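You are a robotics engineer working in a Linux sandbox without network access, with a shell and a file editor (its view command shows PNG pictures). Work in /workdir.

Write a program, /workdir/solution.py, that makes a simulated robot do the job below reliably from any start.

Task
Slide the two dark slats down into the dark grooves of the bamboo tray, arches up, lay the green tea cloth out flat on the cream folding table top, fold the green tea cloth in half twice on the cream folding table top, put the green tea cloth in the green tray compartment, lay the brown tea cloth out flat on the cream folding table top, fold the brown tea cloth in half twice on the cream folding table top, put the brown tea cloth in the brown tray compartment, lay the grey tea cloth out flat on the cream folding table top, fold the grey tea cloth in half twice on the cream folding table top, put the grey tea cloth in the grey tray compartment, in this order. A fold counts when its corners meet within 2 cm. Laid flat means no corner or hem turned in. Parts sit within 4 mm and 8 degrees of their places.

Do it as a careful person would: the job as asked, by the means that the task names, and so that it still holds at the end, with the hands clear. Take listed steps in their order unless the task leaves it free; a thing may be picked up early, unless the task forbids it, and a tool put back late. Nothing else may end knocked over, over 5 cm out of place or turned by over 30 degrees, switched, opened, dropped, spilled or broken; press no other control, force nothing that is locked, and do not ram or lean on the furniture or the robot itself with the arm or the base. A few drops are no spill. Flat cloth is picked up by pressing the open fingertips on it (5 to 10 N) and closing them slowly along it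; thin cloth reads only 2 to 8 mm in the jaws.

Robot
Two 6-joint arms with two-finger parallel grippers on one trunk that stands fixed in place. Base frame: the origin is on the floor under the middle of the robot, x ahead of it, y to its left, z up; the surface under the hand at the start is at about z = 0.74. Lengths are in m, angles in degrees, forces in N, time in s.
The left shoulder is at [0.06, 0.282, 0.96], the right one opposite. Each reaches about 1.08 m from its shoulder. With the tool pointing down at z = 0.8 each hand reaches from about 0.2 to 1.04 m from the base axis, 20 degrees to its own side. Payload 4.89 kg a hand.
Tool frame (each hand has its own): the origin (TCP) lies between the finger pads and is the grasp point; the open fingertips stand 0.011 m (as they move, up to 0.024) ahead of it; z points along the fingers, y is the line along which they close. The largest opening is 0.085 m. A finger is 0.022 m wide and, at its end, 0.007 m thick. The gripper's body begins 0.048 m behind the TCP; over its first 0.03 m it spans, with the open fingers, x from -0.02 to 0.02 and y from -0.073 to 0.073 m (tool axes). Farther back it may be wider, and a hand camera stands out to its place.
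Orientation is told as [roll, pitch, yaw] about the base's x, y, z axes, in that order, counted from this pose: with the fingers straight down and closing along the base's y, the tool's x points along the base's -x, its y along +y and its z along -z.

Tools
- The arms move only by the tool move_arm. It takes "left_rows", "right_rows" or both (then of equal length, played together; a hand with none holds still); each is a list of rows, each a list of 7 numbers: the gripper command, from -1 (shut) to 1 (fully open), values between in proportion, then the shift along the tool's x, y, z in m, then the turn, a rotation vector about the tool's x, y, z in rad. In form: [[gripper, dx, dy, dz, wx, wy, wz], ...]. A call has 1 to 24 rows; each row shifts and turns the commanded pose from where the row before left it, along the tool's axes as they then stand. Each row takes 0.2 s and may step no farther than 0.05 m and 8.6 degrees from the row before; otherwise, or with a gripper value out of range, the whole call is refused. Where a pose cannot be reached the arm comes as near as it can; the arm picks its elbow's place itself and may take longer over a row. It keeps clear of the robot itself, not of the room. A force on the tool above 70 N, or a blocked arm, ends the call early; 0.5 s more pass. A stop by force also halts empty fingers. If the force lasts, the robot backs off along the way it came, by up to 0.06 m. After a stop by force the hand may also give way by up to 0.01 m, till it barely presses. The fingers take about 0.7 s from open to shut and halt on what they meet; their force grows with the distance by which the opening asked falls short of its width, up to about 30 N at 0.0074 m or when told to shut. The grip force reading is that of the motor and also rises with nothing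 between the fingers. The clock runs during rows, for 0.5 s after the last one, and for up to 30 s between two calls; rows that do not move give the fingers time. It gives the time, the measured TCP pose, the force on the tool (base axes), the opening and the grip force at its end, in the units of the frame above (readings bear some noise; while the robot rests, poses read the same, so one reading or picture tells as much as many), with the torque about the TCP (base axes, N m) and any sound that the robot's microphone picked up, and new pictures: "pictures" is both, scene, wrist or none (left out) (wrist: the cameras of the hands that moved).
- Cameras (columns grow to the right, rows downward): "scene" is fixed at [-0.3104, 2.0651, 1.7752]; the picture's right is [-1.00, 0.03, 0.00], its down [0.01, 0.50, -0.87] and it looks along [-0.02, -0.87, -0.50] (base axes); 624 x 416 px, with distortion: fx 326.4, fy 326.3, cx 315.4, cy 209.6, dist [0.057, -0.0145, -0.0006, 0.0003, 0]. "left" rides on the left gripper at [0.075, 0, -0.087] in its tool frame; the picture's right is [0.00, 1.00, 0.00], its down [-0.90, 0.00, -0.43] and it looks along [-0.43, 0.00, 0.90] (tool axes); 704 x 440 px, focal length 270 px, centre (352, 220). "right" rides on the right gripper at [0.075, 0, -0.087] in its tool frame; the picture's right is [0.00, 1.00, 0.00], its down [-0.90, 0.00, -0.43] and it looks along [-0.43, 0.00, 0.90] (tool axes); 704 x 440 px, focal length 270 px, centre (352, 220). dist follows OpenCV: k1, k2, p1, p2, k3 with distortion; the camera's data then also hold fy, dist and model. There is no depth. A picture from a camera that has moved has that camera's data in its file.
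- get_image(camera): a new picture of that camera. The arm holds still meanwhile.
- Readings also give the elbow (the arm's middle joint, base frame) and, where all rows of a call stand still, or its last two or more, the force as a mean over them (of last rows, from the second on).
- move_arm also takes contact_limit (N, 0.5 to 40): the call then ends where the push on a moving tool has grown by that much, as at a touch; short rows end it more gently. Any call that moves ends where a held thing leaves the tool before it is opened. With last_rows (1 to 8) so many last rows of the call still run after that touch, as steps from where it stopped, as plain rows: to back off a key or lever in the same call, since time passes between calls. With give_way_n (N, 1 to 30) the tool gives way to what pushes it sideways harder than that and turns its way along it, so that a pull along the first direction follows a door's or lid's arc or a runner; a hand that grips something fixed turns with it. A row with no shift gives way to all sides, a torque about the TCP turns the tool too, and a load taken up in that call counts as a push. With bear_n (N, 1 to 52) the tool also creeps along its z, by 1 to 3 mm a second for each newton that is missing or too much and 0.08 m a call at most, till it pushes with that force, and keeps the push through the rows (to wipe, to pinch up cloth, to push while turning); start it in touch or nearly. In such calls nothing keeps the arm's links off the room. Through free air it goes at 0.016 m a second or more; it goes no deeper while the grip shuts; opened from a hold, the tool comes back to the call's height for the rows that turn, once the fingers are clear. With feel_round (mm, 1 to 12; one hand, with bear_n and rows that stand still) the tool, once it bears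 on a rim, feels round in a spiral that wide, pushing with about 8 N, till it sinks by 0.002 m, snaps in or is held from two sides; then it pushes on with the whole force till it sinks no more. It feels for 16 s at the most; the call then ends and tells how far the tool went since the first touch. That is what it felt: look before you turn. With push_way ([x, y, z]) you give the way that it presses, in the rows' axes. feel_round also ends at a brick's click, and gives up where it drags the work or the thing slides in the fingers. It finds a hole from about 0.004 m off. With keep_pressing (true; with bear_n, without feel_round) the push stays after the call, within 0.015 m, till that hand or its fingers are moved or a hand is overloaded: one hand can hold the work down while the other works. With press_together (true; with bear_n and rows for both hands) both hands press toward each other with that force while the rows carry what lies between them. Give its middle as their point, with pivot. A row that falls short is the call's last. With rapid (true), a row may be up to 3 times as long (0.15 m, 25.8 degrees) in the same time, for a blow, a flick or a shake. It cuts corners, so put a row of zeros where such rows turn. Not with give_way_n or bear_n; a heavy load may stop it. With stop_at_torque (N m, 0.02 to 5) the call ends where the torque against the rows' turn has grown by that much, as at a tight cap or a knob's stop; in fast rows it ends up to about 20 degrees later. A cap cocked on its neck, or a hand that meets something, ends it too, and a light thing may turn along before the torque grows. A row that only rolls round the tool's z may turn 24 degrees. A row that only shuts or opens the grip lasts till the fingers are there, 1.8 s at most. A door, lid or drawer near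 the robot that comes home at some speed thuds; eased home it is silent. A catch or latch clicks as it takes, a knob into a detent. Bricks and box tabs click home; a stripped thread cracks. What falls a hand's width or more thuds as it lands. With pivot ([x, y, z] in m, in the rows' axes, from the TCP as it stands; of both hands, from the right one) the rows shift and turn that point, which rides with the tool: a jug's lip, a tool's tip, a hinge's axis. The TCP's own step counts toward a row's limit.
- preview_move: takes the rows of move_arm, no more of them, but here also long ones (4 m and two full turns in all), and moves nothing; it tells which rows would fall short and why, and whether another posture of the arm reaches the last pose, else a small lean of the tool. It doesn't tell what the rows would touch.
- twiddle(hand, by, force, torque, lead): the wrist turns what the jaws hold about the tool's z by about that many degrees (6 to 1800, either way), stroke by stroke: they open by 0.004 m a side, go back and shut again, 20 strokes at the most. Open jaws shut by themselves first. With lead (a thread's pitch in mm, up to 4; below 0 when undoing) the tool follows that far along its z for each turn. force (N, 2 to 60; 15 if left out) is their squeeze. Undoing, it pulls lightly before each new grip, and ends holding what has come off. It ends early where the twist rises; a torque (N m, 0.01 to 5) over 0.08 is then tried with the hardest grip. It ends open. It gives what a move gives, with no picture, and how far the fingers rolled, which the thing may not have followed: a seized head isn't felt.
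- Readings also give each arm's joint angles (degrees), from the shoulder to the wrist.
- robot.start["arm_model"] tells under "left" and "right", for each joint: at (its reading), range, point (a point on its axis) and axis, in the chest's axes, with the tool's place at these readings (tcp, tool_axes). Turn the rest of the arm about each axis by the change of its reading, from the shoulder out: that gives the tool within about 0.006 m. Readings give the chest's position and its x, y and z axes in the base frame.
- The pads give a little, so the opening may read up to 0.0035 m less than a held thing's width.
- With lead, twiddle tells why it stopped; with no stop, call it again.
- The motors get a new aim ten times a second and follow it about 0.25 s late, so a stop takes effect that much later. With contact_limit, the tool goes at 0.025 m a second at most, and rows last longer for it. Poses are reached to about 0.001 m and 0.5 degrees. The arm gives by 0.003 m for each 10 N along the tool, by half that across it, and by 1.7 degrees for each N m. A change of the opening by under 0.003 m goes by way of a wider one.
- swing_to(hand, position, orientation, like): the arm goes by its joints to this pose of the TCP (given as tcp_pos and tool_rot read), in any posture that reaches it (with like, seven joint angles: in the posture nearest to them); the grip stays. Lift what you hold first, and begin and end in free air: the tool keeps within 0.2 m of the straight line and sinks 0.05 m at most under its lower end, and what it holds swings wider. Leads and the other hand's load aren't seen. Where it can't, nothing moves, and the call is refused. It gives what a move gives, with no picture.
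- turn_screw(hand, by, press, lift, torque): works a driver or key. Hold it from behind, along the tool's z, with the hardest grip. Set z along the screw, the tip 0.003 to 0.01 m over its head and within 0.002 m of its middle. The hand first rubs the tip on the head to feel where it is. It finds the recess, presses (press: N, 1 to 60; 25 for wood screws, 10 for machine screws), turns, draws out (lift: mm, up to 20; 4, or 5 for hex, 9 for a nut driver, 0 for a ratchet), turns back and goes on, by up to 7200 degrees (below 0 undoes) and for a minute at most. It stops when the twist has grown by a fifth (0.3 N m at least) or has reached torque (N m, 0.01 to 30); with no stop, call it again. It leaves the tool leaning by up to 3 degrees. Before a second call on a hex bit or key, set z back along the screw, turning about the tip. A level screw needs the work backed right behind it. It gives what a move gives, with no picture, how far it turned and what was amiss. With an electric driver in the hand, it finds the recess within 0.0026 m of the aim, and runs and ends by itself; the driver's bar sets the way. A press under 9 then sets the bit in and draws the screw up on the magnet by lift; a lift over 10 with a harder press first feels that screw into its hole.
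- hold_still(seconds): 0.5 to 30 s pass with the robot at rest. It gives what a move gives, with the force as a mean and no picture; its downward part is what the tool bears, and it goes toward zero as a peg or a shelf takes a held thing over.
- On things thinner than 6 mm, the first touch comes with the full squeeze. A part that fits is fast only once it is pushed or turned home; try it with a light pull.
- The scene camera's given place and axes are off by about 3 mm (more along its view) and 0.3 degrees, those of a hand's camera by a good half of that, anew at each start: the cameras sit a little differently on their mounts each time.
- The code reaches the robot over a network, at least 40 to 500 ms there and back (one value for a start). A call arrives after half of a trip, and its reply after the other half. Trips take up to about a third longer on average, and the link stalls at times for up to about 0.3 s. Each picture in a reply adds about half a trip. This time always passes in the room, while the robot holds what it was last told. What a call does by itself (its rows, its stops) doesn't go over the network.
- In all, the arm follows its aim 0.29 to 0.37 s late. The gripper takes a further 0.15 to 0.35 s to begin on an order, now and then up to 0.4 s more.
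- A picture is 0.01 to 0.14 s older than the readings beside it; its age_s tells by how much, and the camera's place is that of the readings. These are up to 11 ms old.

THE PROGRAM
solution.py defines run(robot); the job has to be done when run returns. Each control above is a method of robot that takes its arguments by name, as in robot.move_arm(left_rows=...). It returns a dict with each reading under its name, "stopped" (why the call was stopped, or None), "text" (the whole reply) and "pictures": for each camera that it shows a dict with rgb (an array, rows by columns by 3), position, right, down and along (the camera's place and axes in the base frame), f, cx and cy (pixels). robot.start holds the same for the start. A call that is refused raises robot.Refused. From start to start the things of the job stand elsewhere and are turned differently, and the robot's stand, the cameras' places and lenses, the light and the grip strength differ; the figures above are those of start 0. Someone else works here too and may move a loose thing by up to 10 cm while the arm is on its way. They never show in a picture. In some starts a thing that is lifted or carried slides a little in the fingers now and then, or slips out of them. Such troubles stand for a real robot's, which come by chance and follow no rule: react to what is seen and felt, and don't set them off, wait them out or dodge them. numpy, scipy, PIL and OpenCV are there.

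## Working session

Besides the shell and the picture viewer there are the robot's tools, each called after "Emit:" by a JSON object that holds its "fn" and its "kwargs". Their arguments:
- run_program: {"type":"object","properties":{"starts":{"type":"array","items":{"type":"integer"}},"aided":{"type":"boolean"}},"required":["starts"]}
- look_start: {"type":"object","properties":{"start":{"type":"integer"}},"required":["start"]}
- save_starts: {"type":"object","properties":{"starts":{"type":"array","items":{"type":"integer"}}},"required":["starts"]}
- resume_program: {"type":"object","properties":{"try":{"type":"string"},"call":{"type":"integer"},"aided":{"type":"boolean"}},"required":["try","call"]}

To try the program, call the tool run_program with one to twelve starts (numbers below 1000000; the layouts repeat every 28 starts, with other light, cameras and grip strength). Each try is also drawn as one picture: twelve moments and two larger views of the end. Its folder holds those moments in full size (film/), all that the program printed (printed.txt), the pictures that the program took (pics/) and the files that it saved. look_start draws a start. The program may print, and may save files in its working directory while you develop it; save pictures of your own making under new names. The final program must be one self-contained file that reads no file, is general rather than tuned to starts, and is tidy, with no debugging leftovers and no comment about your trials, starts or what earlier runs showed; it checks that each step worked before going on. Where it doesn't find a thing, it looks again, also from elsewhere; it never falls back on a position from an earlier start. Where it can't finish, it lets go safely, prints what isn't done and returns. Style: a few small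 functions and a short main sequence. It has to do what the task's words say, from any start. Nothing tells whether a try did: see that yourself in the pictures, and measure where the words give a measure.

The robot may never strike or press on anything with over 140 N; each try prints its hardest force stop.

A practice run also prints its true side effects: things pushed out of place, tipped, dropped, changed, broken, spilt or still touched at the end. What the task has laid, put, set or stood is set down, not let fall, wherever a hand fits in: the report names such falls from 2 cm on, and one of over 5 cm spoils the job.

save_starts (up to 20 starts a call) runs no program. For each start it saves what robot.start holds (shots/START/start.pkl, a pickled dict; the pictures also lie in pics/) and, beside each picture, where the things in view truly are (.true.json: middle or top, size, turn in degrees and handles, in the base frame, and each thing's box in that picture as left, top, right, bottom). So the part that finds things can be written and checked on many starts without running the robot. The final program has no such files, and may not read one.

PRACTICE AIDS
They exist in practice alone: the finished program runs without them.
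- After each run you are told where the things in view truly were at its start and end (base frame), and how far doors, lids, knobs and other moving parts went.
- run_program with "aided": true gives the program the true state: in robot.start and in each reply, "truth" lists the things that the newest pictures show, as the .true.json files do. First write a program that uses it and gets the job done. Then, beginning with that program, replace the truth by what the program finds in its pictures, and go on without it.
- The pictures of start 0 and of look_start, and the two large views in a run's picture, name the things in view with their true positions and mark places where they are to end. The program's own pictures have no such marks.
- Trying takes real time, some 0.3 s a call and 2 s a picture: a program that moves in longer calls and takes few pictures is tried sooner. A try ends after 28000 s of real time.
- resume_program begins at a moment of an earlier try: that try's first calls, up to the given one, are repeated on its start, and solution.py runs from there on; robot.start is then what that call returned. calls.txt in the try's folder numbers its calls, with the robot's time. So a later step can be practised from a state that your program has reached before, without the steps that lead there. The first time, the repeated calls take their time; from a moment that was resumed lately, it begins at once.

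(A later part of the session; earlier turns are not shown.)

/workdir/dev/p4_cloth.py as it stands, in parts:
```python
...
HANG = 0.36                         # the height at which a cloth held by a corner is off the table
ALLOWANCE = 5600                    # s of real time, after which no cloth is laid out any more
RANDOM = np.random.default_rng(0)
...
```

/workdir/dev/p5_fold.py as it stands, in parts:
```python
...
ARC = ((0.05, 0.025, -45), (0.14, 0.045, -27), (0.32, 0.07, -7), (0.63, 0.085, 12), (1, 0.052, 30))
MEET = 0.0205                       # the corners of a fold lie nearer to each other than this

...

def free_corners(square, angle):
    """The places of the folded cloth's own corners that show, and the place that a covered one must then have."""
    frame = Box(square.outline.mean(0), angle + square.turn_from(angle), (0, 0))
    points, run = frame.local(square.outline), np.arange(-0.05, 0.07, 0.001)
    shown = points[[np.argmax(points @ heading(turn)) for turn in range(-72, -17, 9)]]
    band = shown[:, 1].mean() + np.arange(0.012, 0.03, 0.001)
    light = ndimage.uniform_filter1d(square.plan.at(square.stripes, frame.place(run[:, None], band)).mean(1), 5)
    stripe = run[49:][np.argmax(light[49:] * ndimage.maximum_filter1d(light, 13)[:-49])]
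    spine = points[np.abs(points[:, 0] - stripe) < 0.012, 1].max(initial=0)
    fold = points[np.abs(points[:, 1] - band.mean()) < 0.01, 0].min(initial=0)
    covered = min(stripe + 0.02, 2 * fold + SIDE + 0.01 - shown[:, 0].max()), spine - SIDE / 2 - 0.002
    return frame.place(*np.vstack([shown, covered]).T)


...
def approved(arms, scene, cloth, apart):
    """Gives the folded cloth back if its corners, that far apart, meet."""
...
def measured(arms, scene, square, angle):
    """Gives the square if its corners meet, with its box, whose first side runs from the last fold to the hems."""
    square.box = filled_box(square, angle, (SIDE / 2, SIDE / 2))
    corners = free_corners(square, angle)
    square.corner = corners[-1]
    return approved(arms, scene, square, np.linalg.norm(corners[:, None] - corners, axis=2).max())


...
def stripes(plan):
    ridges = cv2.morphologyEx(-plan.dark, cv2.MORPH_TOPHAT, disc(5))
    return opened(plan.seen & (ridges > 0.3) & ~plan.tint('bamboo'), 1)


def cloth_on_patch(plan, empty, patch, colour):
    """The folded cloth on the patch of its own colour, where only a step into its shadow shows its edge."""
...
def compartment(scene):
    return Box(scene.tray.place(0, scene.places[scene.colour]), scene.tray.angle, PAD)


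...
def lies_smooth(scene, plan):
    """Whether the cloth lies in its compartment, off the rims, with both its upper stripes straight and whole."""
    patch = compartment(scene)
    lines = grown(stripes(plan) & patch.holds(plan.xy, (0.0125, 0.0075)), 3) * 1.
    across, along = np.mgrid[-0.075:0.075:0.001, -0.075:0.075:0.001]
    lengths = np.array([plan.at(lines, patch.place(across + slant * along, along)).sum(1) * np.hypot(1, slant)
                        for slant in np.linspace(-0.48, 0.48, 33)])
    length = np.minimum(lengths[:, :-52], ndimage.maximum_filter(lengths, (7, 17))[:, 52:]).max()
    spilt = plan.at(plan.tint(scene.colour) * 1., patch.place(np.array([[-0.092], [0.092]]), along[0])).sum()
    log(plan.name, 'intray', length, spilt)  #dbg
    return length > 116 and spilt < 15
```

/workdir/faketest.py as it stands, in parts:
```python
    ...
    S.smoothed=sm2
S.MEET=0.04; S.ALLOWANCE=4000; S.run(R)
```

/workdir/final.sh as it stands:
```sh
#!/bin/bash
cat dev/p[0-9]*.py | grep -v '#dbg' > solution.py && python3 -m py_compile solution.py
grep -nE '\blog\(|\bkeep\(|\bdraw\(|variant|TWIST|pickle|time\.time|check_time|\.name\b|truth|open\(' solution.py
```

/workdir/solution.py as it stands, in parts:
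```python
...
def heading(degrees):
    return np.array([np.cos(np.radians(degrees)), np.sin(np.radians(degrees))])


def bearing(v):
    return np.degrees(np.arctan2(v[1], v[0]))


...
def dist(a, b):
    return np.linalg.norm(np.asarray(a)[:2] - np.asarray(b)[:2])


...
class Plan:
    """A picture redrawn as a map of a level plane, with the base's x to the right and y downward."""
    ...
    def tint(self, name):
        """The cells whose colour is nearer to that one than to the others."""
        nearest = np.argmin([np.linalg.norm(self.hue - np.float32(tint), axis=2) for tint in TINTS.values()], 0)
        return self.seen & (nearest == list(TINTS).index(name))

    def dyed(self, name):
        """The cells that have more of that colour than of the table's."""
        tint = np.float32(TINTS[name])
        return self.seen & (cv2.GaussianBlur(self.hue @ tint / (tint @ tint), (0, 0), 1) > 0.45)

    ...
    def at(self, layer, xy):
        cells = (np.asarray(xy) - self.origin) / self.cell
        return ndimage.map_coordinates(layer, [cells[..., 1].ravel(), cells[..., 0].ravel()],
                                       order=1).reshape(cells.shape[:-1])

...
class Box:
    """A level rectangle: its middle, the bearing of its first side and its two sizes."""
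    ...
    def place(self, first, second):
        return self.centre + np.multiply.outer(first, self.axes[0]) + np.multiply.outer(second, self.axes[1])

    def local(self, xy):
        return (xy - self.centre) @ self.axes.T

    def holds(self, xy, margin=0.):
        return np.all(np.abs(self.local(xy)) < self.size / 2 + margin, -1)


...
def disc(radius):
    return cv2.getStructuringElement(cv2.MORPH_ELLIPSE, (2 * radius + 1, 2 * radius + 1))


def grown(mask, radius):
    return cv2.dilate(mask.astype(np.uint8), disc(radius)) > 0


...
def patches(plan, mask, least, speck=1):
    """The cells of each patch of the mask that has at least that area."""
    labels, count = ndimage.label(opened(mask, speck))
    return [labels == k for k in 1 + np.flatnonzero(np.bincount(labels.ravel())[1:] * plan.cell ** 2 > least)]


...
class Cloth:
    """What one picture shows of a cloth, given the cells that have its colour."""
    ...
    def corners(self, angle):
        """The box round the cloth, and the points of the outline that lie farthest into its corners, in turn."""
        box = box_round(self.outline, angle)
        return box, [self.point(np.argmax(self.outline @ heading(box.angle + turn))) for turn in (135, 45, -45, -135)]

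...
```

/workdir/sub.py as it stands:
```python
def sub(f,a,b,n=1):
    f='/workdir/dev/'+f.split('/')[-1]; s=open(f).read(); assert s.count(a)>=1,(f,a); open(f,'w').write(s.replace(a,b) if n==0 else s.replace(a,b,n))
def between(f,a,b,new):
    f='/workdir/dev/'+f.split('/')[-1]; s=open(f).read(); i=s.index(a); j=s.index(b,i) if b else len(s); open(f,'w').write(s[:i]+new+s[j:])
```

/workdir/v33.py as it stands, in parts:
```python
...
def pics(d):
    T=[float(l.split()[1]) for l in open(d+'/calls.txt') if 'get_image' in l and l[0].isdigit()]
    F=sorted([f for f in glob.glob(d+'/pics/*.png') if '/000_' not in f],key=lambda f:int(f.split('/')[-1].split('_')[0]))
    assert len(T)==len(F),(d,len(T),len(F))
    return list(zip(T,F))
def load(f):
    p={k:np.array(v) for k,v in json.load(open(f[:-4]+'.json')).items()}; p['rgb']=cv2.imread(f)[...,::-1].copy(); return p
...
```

View /workdir/v/a.jpg

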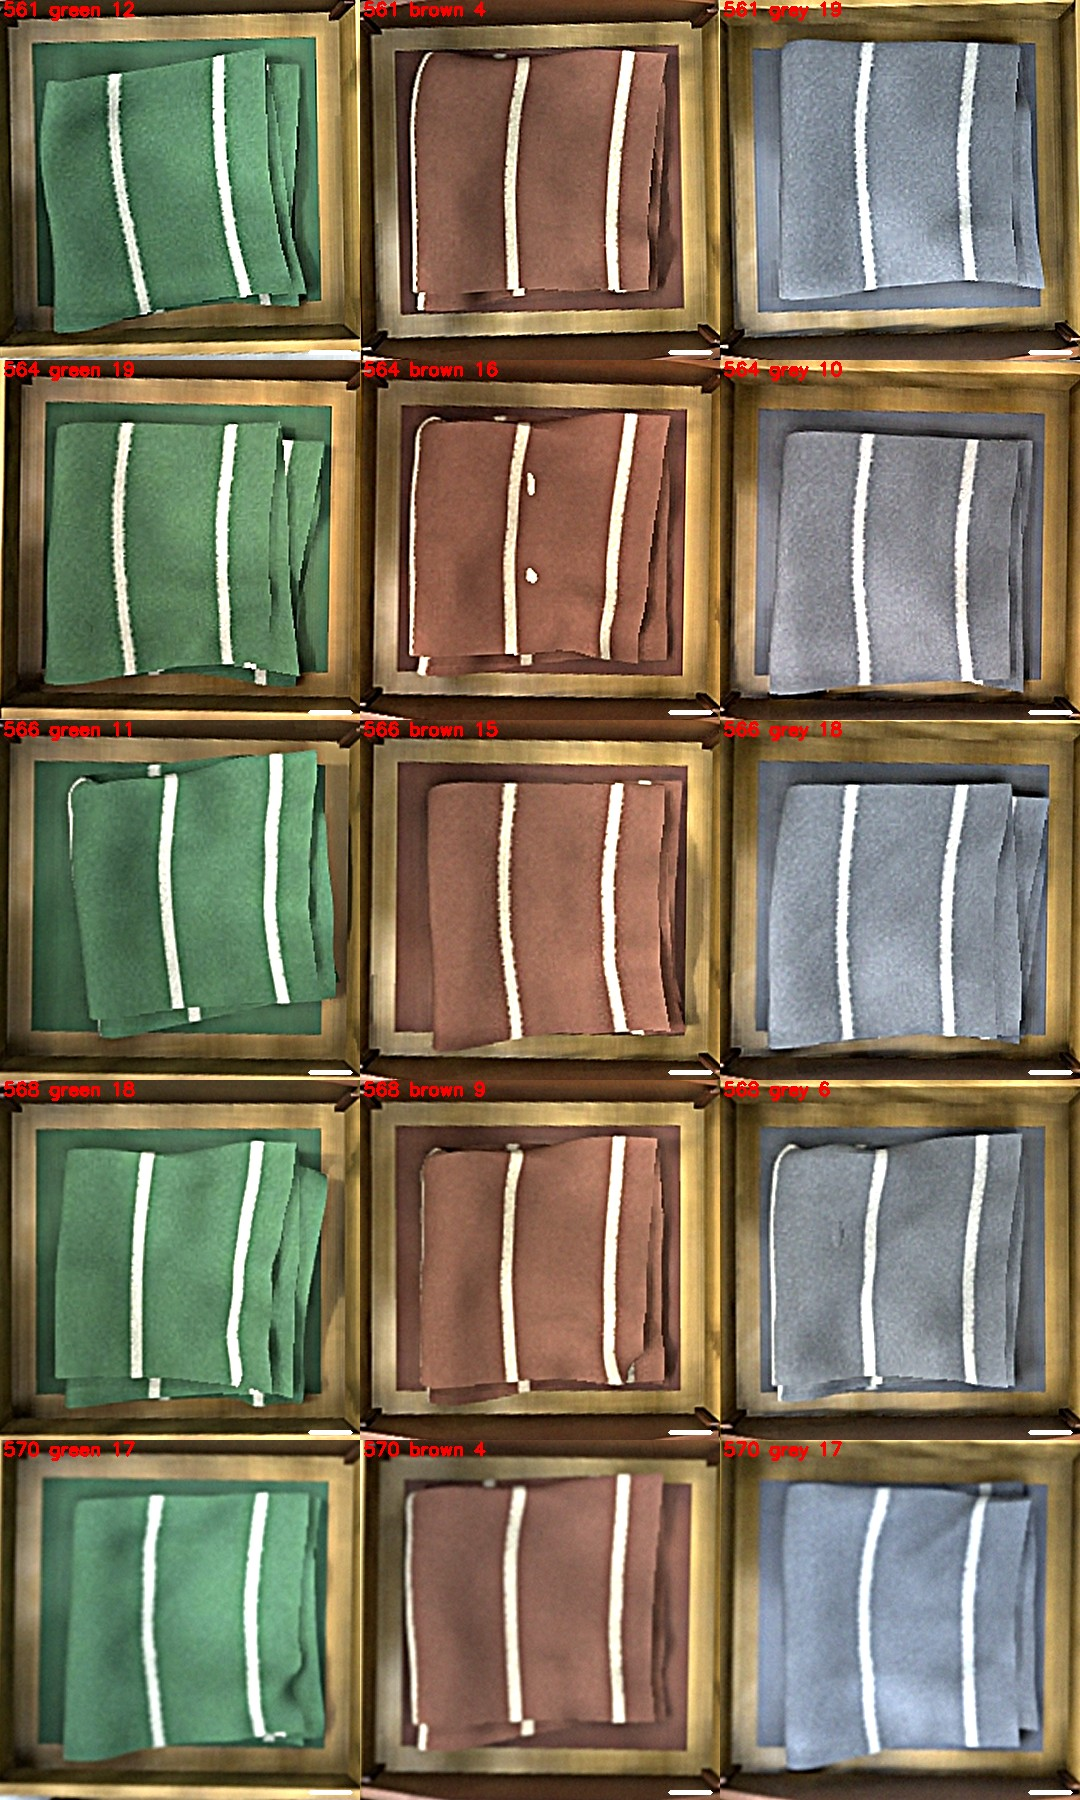

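View /workdir/v/b.jpg

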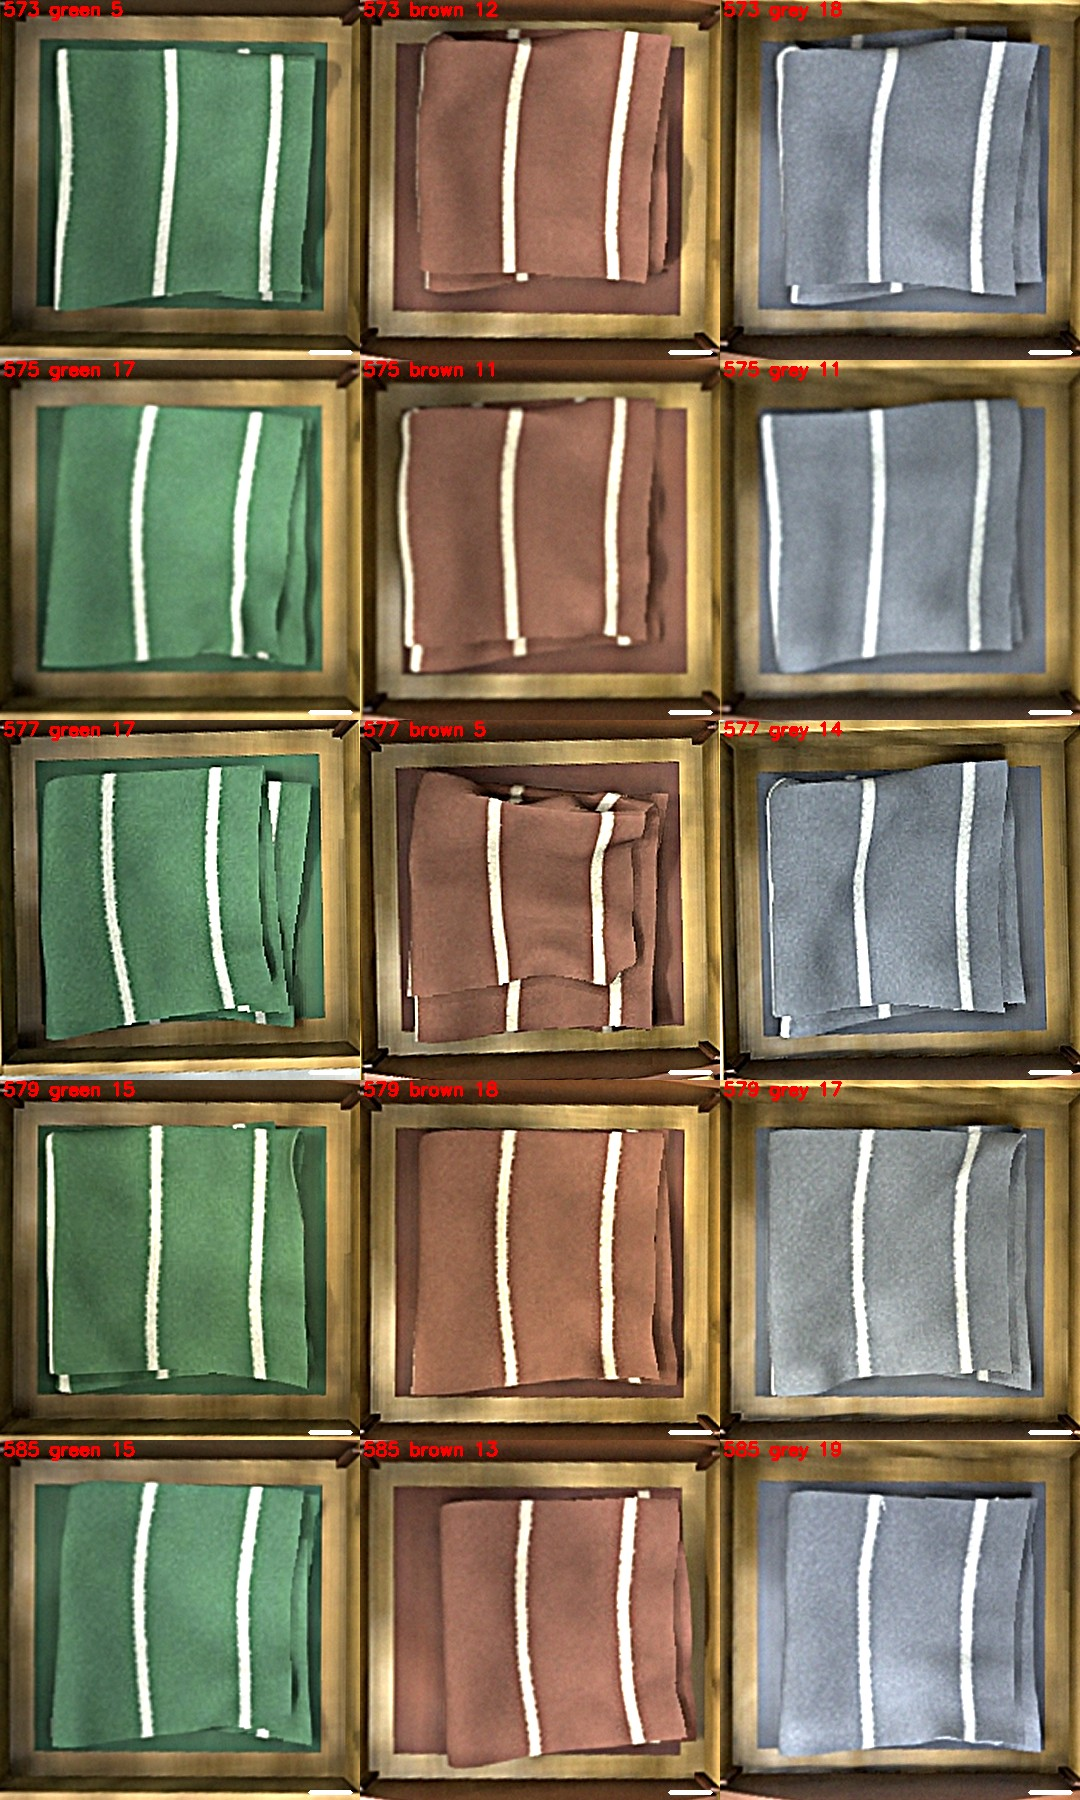

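View /workdir/v/c.jpg

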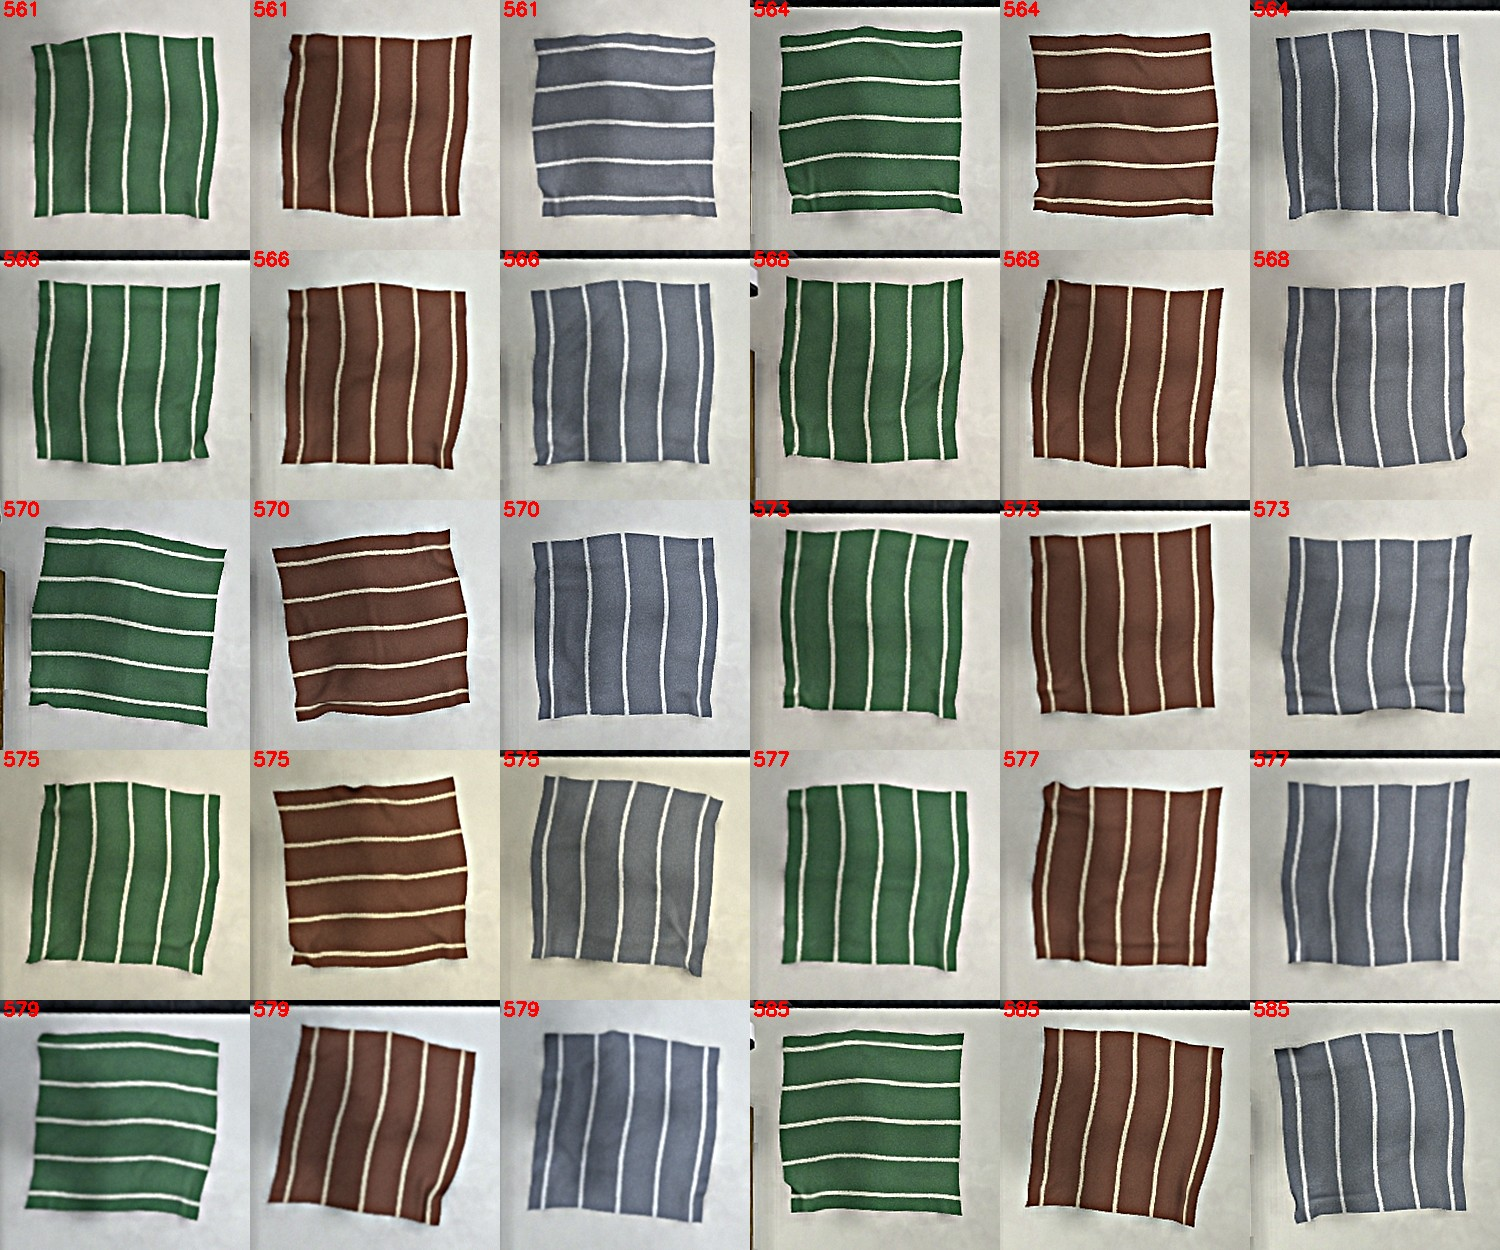

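```bash
cd /workdir; python3 - <<'E'
from sub import sub
f='dev/p5_fold.py'
sub(f,'''def free_corners(square, angle):
    """The places of the folded cloth's own corners that show, and the place that a covered one must then have."""''',
'''def meeting_corners(square, angle, side):
    """The corners that show on the square's open (-1) or folded (1) side, and the place that a covered one must then have."""''')
sub(f,"points @ heading(turn)) for turn in range(-72, -17, 9)]]","points @ heading(side * turn)) for turn in range(18, 73, 9)]]")
sub(f,"band = shown[:, 1].mean() + np.arange(0.012, 0.03, 0.001)","band = shown[:, 1].mean() - side * np.arange(0.012, 0.03, 0.001)")
sub(f,"    return frame.place(*np.vstack([shown, covered]).T)","    return frame.place(*np.vstack([shown, covered if side < 0 else (stripe + 0.02, spine)]).T)")
sub(f,'''    corners = free_corners(square, angle)
    square.corner = corners[-1]
    return approved(arms, scene, square, np.linalg.norm(corners[:, None] - corners, axis=2).max())''',
'''    stacks = [meeting_corners(square, angle, side) for side in (-1, 1)]
    square.corner = stacks[0][-1]
    return approved(arms, scene, square, max(dist(a, b) for stack in stacks for a, b in combinations(stack, 2)))''')
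sub(f,"MEET = 0.0205 ","MEET = 0.02   ")
sub('dev/p4_cloth.py',"ALLOWANCE = 5600 ","ALLOWANCE = 25000")
E
./final.sh >/dev/null; grep -n "^def patches" -A8 solution.py; grep -n "^def opened" -A3 solution.py; cat > t33.py <<'E'
from v33 import *
import solution as F, types
from multiprocessing import Pool
cv2.setNumThreads(1)
cov=cv2.fillPoly(np.zeros((440,704),np.uint8),[F.OWN_FINGERS],1)
def one(d):
    out=[]; L=open(d+'/printed.txt').read().splitlines(); P=pics(d)
    for i,l in enumerate(L):
        if i>2 and all('corners' in x for x in L[i-2:i+1]):
            t=int(l.split()[0]); col=l.split()[3]; fs=[f for T,f in P if T<t+1.6]; p,e=load(fs[-1]),load(fs[-3])
            c=p['position'][:2]; ang=F.bearing(p['right'])+90
            plan,empty=(F.Plan(x,cov,c,0.2,F.FLOOR) for x in (p,e))
            sc=types.SimpleNamespace(tray=F.Box(c,ang,F.TRAY),places={col:0},colour=col); patch=F.compartment(sc)
            sq=F.cloth_on_patch(plan,empty,patch,col); r=[]
            for s in(-1,1):
                k=F.meeting_corners(sq,ang+180,s); r.append(round(1000*np.linalg.norm(k[:,None]-k,axis=2).max()))
            ln=[]
            for m in (F.stripes(plan),cv2.erode(F.stripes(plan).astype(np.uint8),F.disc(1))>0):
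                lab,n=F.ndimage.label(m&patch.holds(plan.xy,(0.0125,0.0125)),np.ones((3,3)))
                ln.append(sorted(round(1000*np.ptp(patch.local(plan.xy[lab==j+1])[:,1])) for j in range(n))[-2:])
            out.append(f"{d[-3:]} {col} {l.split()[-3]} {'ok' if 'folded in' in L[i+1] else 'REJ'} {r} {ln} {F.lies_smooth(sc,plan)}")
    return out
with Pool(6) as pool:
    for o in pool.map(one,sorted(glob.glob('runs/033_*'))): print('\n'.join(o))
E
timeout 120 python3 t33.py
```

```text
395:def patches(plan, mask, least, speck=1):
396-    """The cells of each patch of the mask that has at least that area."""
397-    labels, count = ndimage.label(opened(mask, speck))
398-    return [labels == k for k in 1 + np.flatnonzero(np.bincount(labels.ravel())[1:] * plan.cell ** 2 > least)]
399-
400-
401-def find_pads(plan):
402-    """The boxes of the coloured patches that are seen whole within the tray's bamboo, by colour."""
403-    pads = {}
350:def opened(mask, radius):
351-    return cv2.morphologyEx(mask.astype(np.uint8), cv2.MORPH_OPEN, disc(radius)) > 0
352-
353-
560 green 21 REJ [15, 22] [[124, 127], [123, 126]] True
560 green 13 ok [29, 27] [[122, 124], [120, 123]] True
560 brown 23 REJ [15, 19] [[123, 126], [122, 124]] True
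560 brown 22 REJ [16, 19] [[122, 126], [120, 124]] True
560 brown 22 REJ [16, 18] [[123, 128], [122, 127]] True
561 green 12 ok [6, 24] [[123, 123], [121, 122]] True
561 brown 4 ok [33, 30] [[121, 122], [119, 120]] True
561 grey 19 ok [21, 26] [[119, 124], [118, 123]] True
564 green 19 ok [19, 25] [[122, 128], [120, 127]] True
564 brown 16 ok [34, 33] [[117, 125], [115, 123]] True
564 grey 10 ok [19, 30] [[122, 127], [120, 125]] True
566 green 11 ok [32, 26] [[119, 127], [117, 125]] True
566 brown 15 ok [20, 20] [[126, 130], [124, 129]] True
566 grey 18 ok [12, 21] [[127, 128], [125, 127]] True
568 green 18 ok [20, 26] [[114, 124], [112, 122]] True
568 brown 9 ok [26, 29] [[126, 126], [120, 124]] True
568 grey 21 REJ [17, 23] [[120, 125], [119, 124]] True
568 grey 6 ok [33, 30] [[119, 125], [112, 124]] True
570 green 17 ok [19, 28] [[125, 128], [124, 127]] True
570 brown 4 ok [36, 32] [[125, 126], [117, 125]] True
570 grey 17 ok [28, 25] [[122, 132], [121, 130]] True
573 green 5 ok [42, 34] [[125, 132], [124, 131]] True
573 brown 12 ok [29, 24] [[118, 126], [116, 125]] True
573 grey 18 ok [37, 23] [[117, 125], [115, 124]] True
575 green 17 ok [22, 31] [[124, 129], [122, 128]] True
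575 brown 11 ok [37, 22] [[124, 130], [123, 129]] True
575 grey 11 ok [42, 30] [[124, 125], [122, 124]] True
577 green 17 ok [16, 22] [[122, 127], [121, 126]] True
577 brown 5 ok [22, 31] [[97, 118], [93, 95]] True
577 grey 14 ok [31, 29] [[113, 124], [112, 123]] True
579 green 15 ok [38, 35] [[127, 129], [123, 125]] True
579 brown 23 REJ [38, 33] [[117, 126], [116, 124]] True
579 brown 18 ok [24, 30] [[125, 129], [124, 128]] True
579 grey 17 ok [29, 28] [[104, 124], [103, 123]] True
582 green 14 ok [17, 25] [[122, 125], [121, 123]] True
582 brown 24 REJ [15, 20] [[123, 125], [122, 124]] True
582 brown 27 REJ [18, 20] [[113, 122], [112, 120]] True
582 brown 54 REJ [17, 44] [[36, 73], [35, 71]] False
582 brown 7 ok [24, 32] [[125, 127], [123, 125]] True
585 green 15 ok [19, 28] [[123, 130], [122, 129]] True
585 brown 13 ok [23, 22] [[124, 129], [123, 128]] True
585 grey 19 ok [22, 26] [[122, 127], [121, 126]] True
```

```bash
cd /workdir; sed -i "s/ang=F.bearing(p\['right'\])+90/ang=F.bearing(p['right'])-90/" t33.py; timeout 120 python3 t33.py
```

```text
560 green 21 REJ [21, 26] [[124, 127], [123, 126]] True
560 green 13 ok [13, 4] [[122, 124], [120, 123]] True
560 brown 23 REJ [23, 29] [[123, 126], [122, 124]] True
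560 brown 22 REJ [22, 21] [[122, 126], [120, 124]] True
560 brown 22 REJ [21, 18] [[123, 128], [122, 127]] True
561 green 12 ok [13, 26] [[123, 123], [121, 122]] True
561 brown 4 ok [3, 5] [[121, 122], [119, 120]] True
561 grey 19 ok [19, 10] [[119, 124], [118, 123]] True
564 green 19 ok [19, 33] [[122, 128], [120, 127]] True
564 brown 16 ok [15, 4] [[117, 125], [115, 123]] True
564 grey 10 ok [10, 15] [[122, 127], [120, 125]] True
566 green 11 ok [10, 4] [[119, 127], [117, 125]] True
566 brown 15 ok [11, 15] [[126, 130], [124, 129]] True
566 grey 18 ok [18, 27] [[127, 128], [125, 127]] True
568 green 18 ok [18, 26] [[114, 124], [112, 122]] True
568 brown 9 ok [10, 4] [[126, 126], [120, 124]] True
568 grey 21 REJ [22, 20] [[120, 125], [119, 124]] True
568 grey 6 ok [7, 3] [[119, 125], [112, 124]] True
570 green 17 ok [14, 10] [[125, 128], [124, 127]] True
570 brown 4 ok [3, 6] [[125, 126], [117, 125]] True
570 grey 17 ok [16, 14] [[122, 132], [121, 130]] True
573 green 5 ok [5, 6] [[125, 132], [124, 131]] True
573 brown 12 ok [13, 4] [[118, 126], [116, 125]] True
573 grey 18 ok [18, 8] [[117, 125], [115, 124]] True
575 green 17 ok [17, 11] [[124, 129], [122, 128]] True
575 brown 11 ok [10, 6] [[124, 130], [123, 129]] True
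575 grey 11 ok [11, 6] [[124, 125], [122, 124]] True
577 green 17 ok [17, 35] [[122, 127], [121, 126]] True
577 brown 5 ok [4, 25] [[97, 118], [93, 95]] True
577 grey 14 ok [14, 5] [[113, 124], [112, 123]] True
579 green 15 ok [14, 8] [[127, 129], [123, 125]] True
579 brown 23 REJ [23, 5] [[117, 126], [116, 124]] True
579 brown 18 ok [18, 11] [[125, 129], [124, 128]] True
579 grey 17 ok [18, 18] [[104, 124], [103, 123]] True
582 green 14 ok [14, 26] [[122, 125], [121, 123]] True
582 brown 24 REJ [23, 25] [[123, 125], [122, 124]] True
582 brown 27 REJ [28, 17] [[113, 122], [112, 120]] True
582 brown 54 REJ [48, 23] [[36, 73], [35, 71]] False
582 brown 7 ok [7, 8] [[125, 127], [123, 125]] True
585 green 15 ok [15, 10] [[123, 130], [122, 129]] True
585 brown 13 ok [13, 17] [[124, 129], [123, 128]] True
585 grey 19 ok [19, 12] [[122, 127], [121, 126]] True
```

```bash
cd /workdir; python3 - <<'E'
from sub import sub
sub('dev/p5_fold.py',"    return length > 116 and spilt < 15",
'''    cores = patches(plan, ~grown(~stripes(plan), 1) & patch.holds(plan.xy, 0.0125), 20e-6, 0)
    unbroken = max((np.ptp(patch.local(plan.xy[core])[:, 1]) for core in cores), default=0)
    return length > 116 and unbroken > 0.105 and spilt < 15''')
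s=open('t33.py').read()
s=s.replace("    return out\n","""        elif i>1 and 'corners' in l and 'corners' in L[i-1]:
            p=at(d,int(l.split()[0])); col=l.split()[3]; c=p['position'][:2]; plan=F.Plan(p,cov,c,0.3)
            sq=F.Cloth(plan,plan.dyed(col)&~plan.tint('blue')&(np.linalg.norm(plan.xy-c,axis=2)<0.125))
            A=types.SimpleNamespace(reply={'time_s':0}); F.approved=lambda a,s,c,x:round(x*1000)
            try: r=F.measured(A,None,sq,-52)
            except F.Untidy: r=-1
            out.append(f"TABLE {l.split()[-3]}>{r}")
    return out
""")
open('t33.py','w').write(s)
E
./final.sh; timeout 60 python3 t33.py > /tmp/t33.txt; grep TABLE /tmp/t33.txt | cut -c7- | tr '\n' ' '; echo; grep -c True /tmp/t33.txt; grep False /tmp/t33.txt; sed -i 's/S.MEET=0.04/S.MEET=0.045/' faketest.py; cd /tmp/f/000_start311; timeout 50 python3 /workdir/faketest.py 2 2>&1 | tail -2; cd /workdir; diff sol_033.py solution.py; for d in runs/033_*; do echo -n "${d: -3}:$(grep -c untidy $d/printed.txt) "; done
```

```text
289:        shade = np.log((cv2.GaussianBlur(self.rgb, (0, 0), 0.7) + 3) / np.float32(white + 3))
1300:    while time.time() < scene.deadline:
1596:        self.deadline = time.time() + ALLOWANCE
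15>24 6>6 18>24 16>18 11>14 13>26 8>8 13>14 27>42 15>34 10>11 5>11 9>9 8>10 12>24 22>24 11>17 8>10 19>20 3>3 9>11 21>26 5>4 10>15 11>10 9>9 11>22 11>12 3>6 4>7 26>38 13>34 7>11 11>10 27>27 4>5 8>8 12>12 11>14 6>20 19>19 15>15 7>11 5>14 10>15 6>6 10>10 
40
577 brown 5 ok [4, 25] [[97, 118], [93, 95]] False
582 brown 54 REJ [48, 23] [[36, 73], [35, 71]] False
892 s: the grey cloth lies folded in its compartment.
The slats are seated and the three cloths lie folded in the tray.
890c890
< ALLOWANCE = 5600                    # s of real time, after which no cloth is laid out any more
---
> ALLOWANCE = 25000                   # s of real time, after which no cloth is laid out any more
1333c1333
< MEET = 0.0205                       # the corners of a fold lie nearer to each other than this
---
> MEET = 0.02                         # the corners of a fold lie nearer to each other than this
1351,1352c1351,1352
< def free_corners(square, angle):
<     """The places of the folded cloth's own corners that show, and the place that a covered one must then have."""
---
> def meeting_corners(square, angle, side):
>     """The corners that show on the square's open (-1) or folded (1) side, and the place that a covered one must then have."""
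1355,1356c1355,1356
<     shown = points[[np.argmax(points @ heading(turn)) for turn in range(-72, -17, 9)]]
<     band = shown[:, 1].mean() + np.arange(0.012, 0.03, 0.001)
---
>     shown = points[[np.argmax(points @ heading(side * turn)) for turn in range(18, 73, 9)]]
>     band = shown[:, 1].mean() - side * np.arange(0.012, 0.03, 0.001)
1362c1362
<     return frame.place(*np.vstack([shown, covered]).T)
---
>     return frame.place(*np.vstack([shown, covered if side < 0 else (stripe + 0.02, spine)]).T)
1507,1509c1507,1509
<     corners = free_corners(square, angle)
<     square.corner = corners[-1]
<     return approved(arms, scene, square, np.linalg.norm(corners[:, None] - corners, axis=2).max())
---
>     stacks = [meeting_corners(square, angle, side) for side in (-1, 1)]
>     square.corner = stacks[0][-1]
>     return approved(arms, scene, square, max(dist(a, b) for stack in stacks for a, b in combinations(stack, 2)))
1584c1584,1586
<     return length > 116 and spilt < 15
---
>     cores = patches(plan, ~grown(~stripes(plan), 1) & patch.holds(plan.xy, 0.0125), 20e-6, 0)
>     unbroken = max((np.ptp(patch.local(plan.xy[core])[:, 1]) for core in cores), default=0)
>     return length > 116 and unbroken > 0.105 and spilt < 15
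560:4 561:0 564:1 566:1 568:2 570:2 573:1 575:0 577:1 579:2 582:3 585:0 
```

View /workdir/runs/033_start585/film.png

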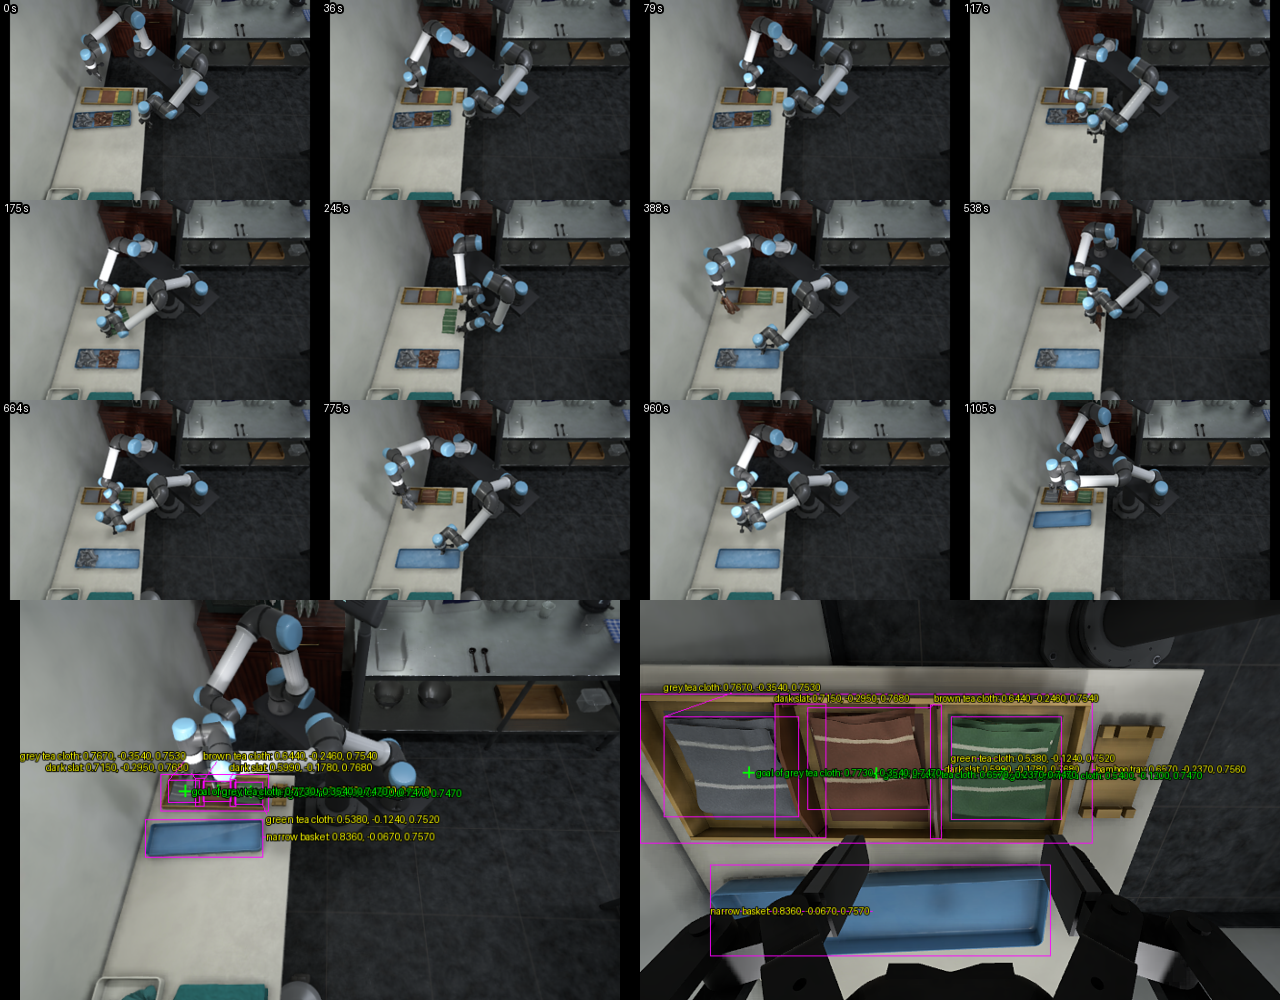

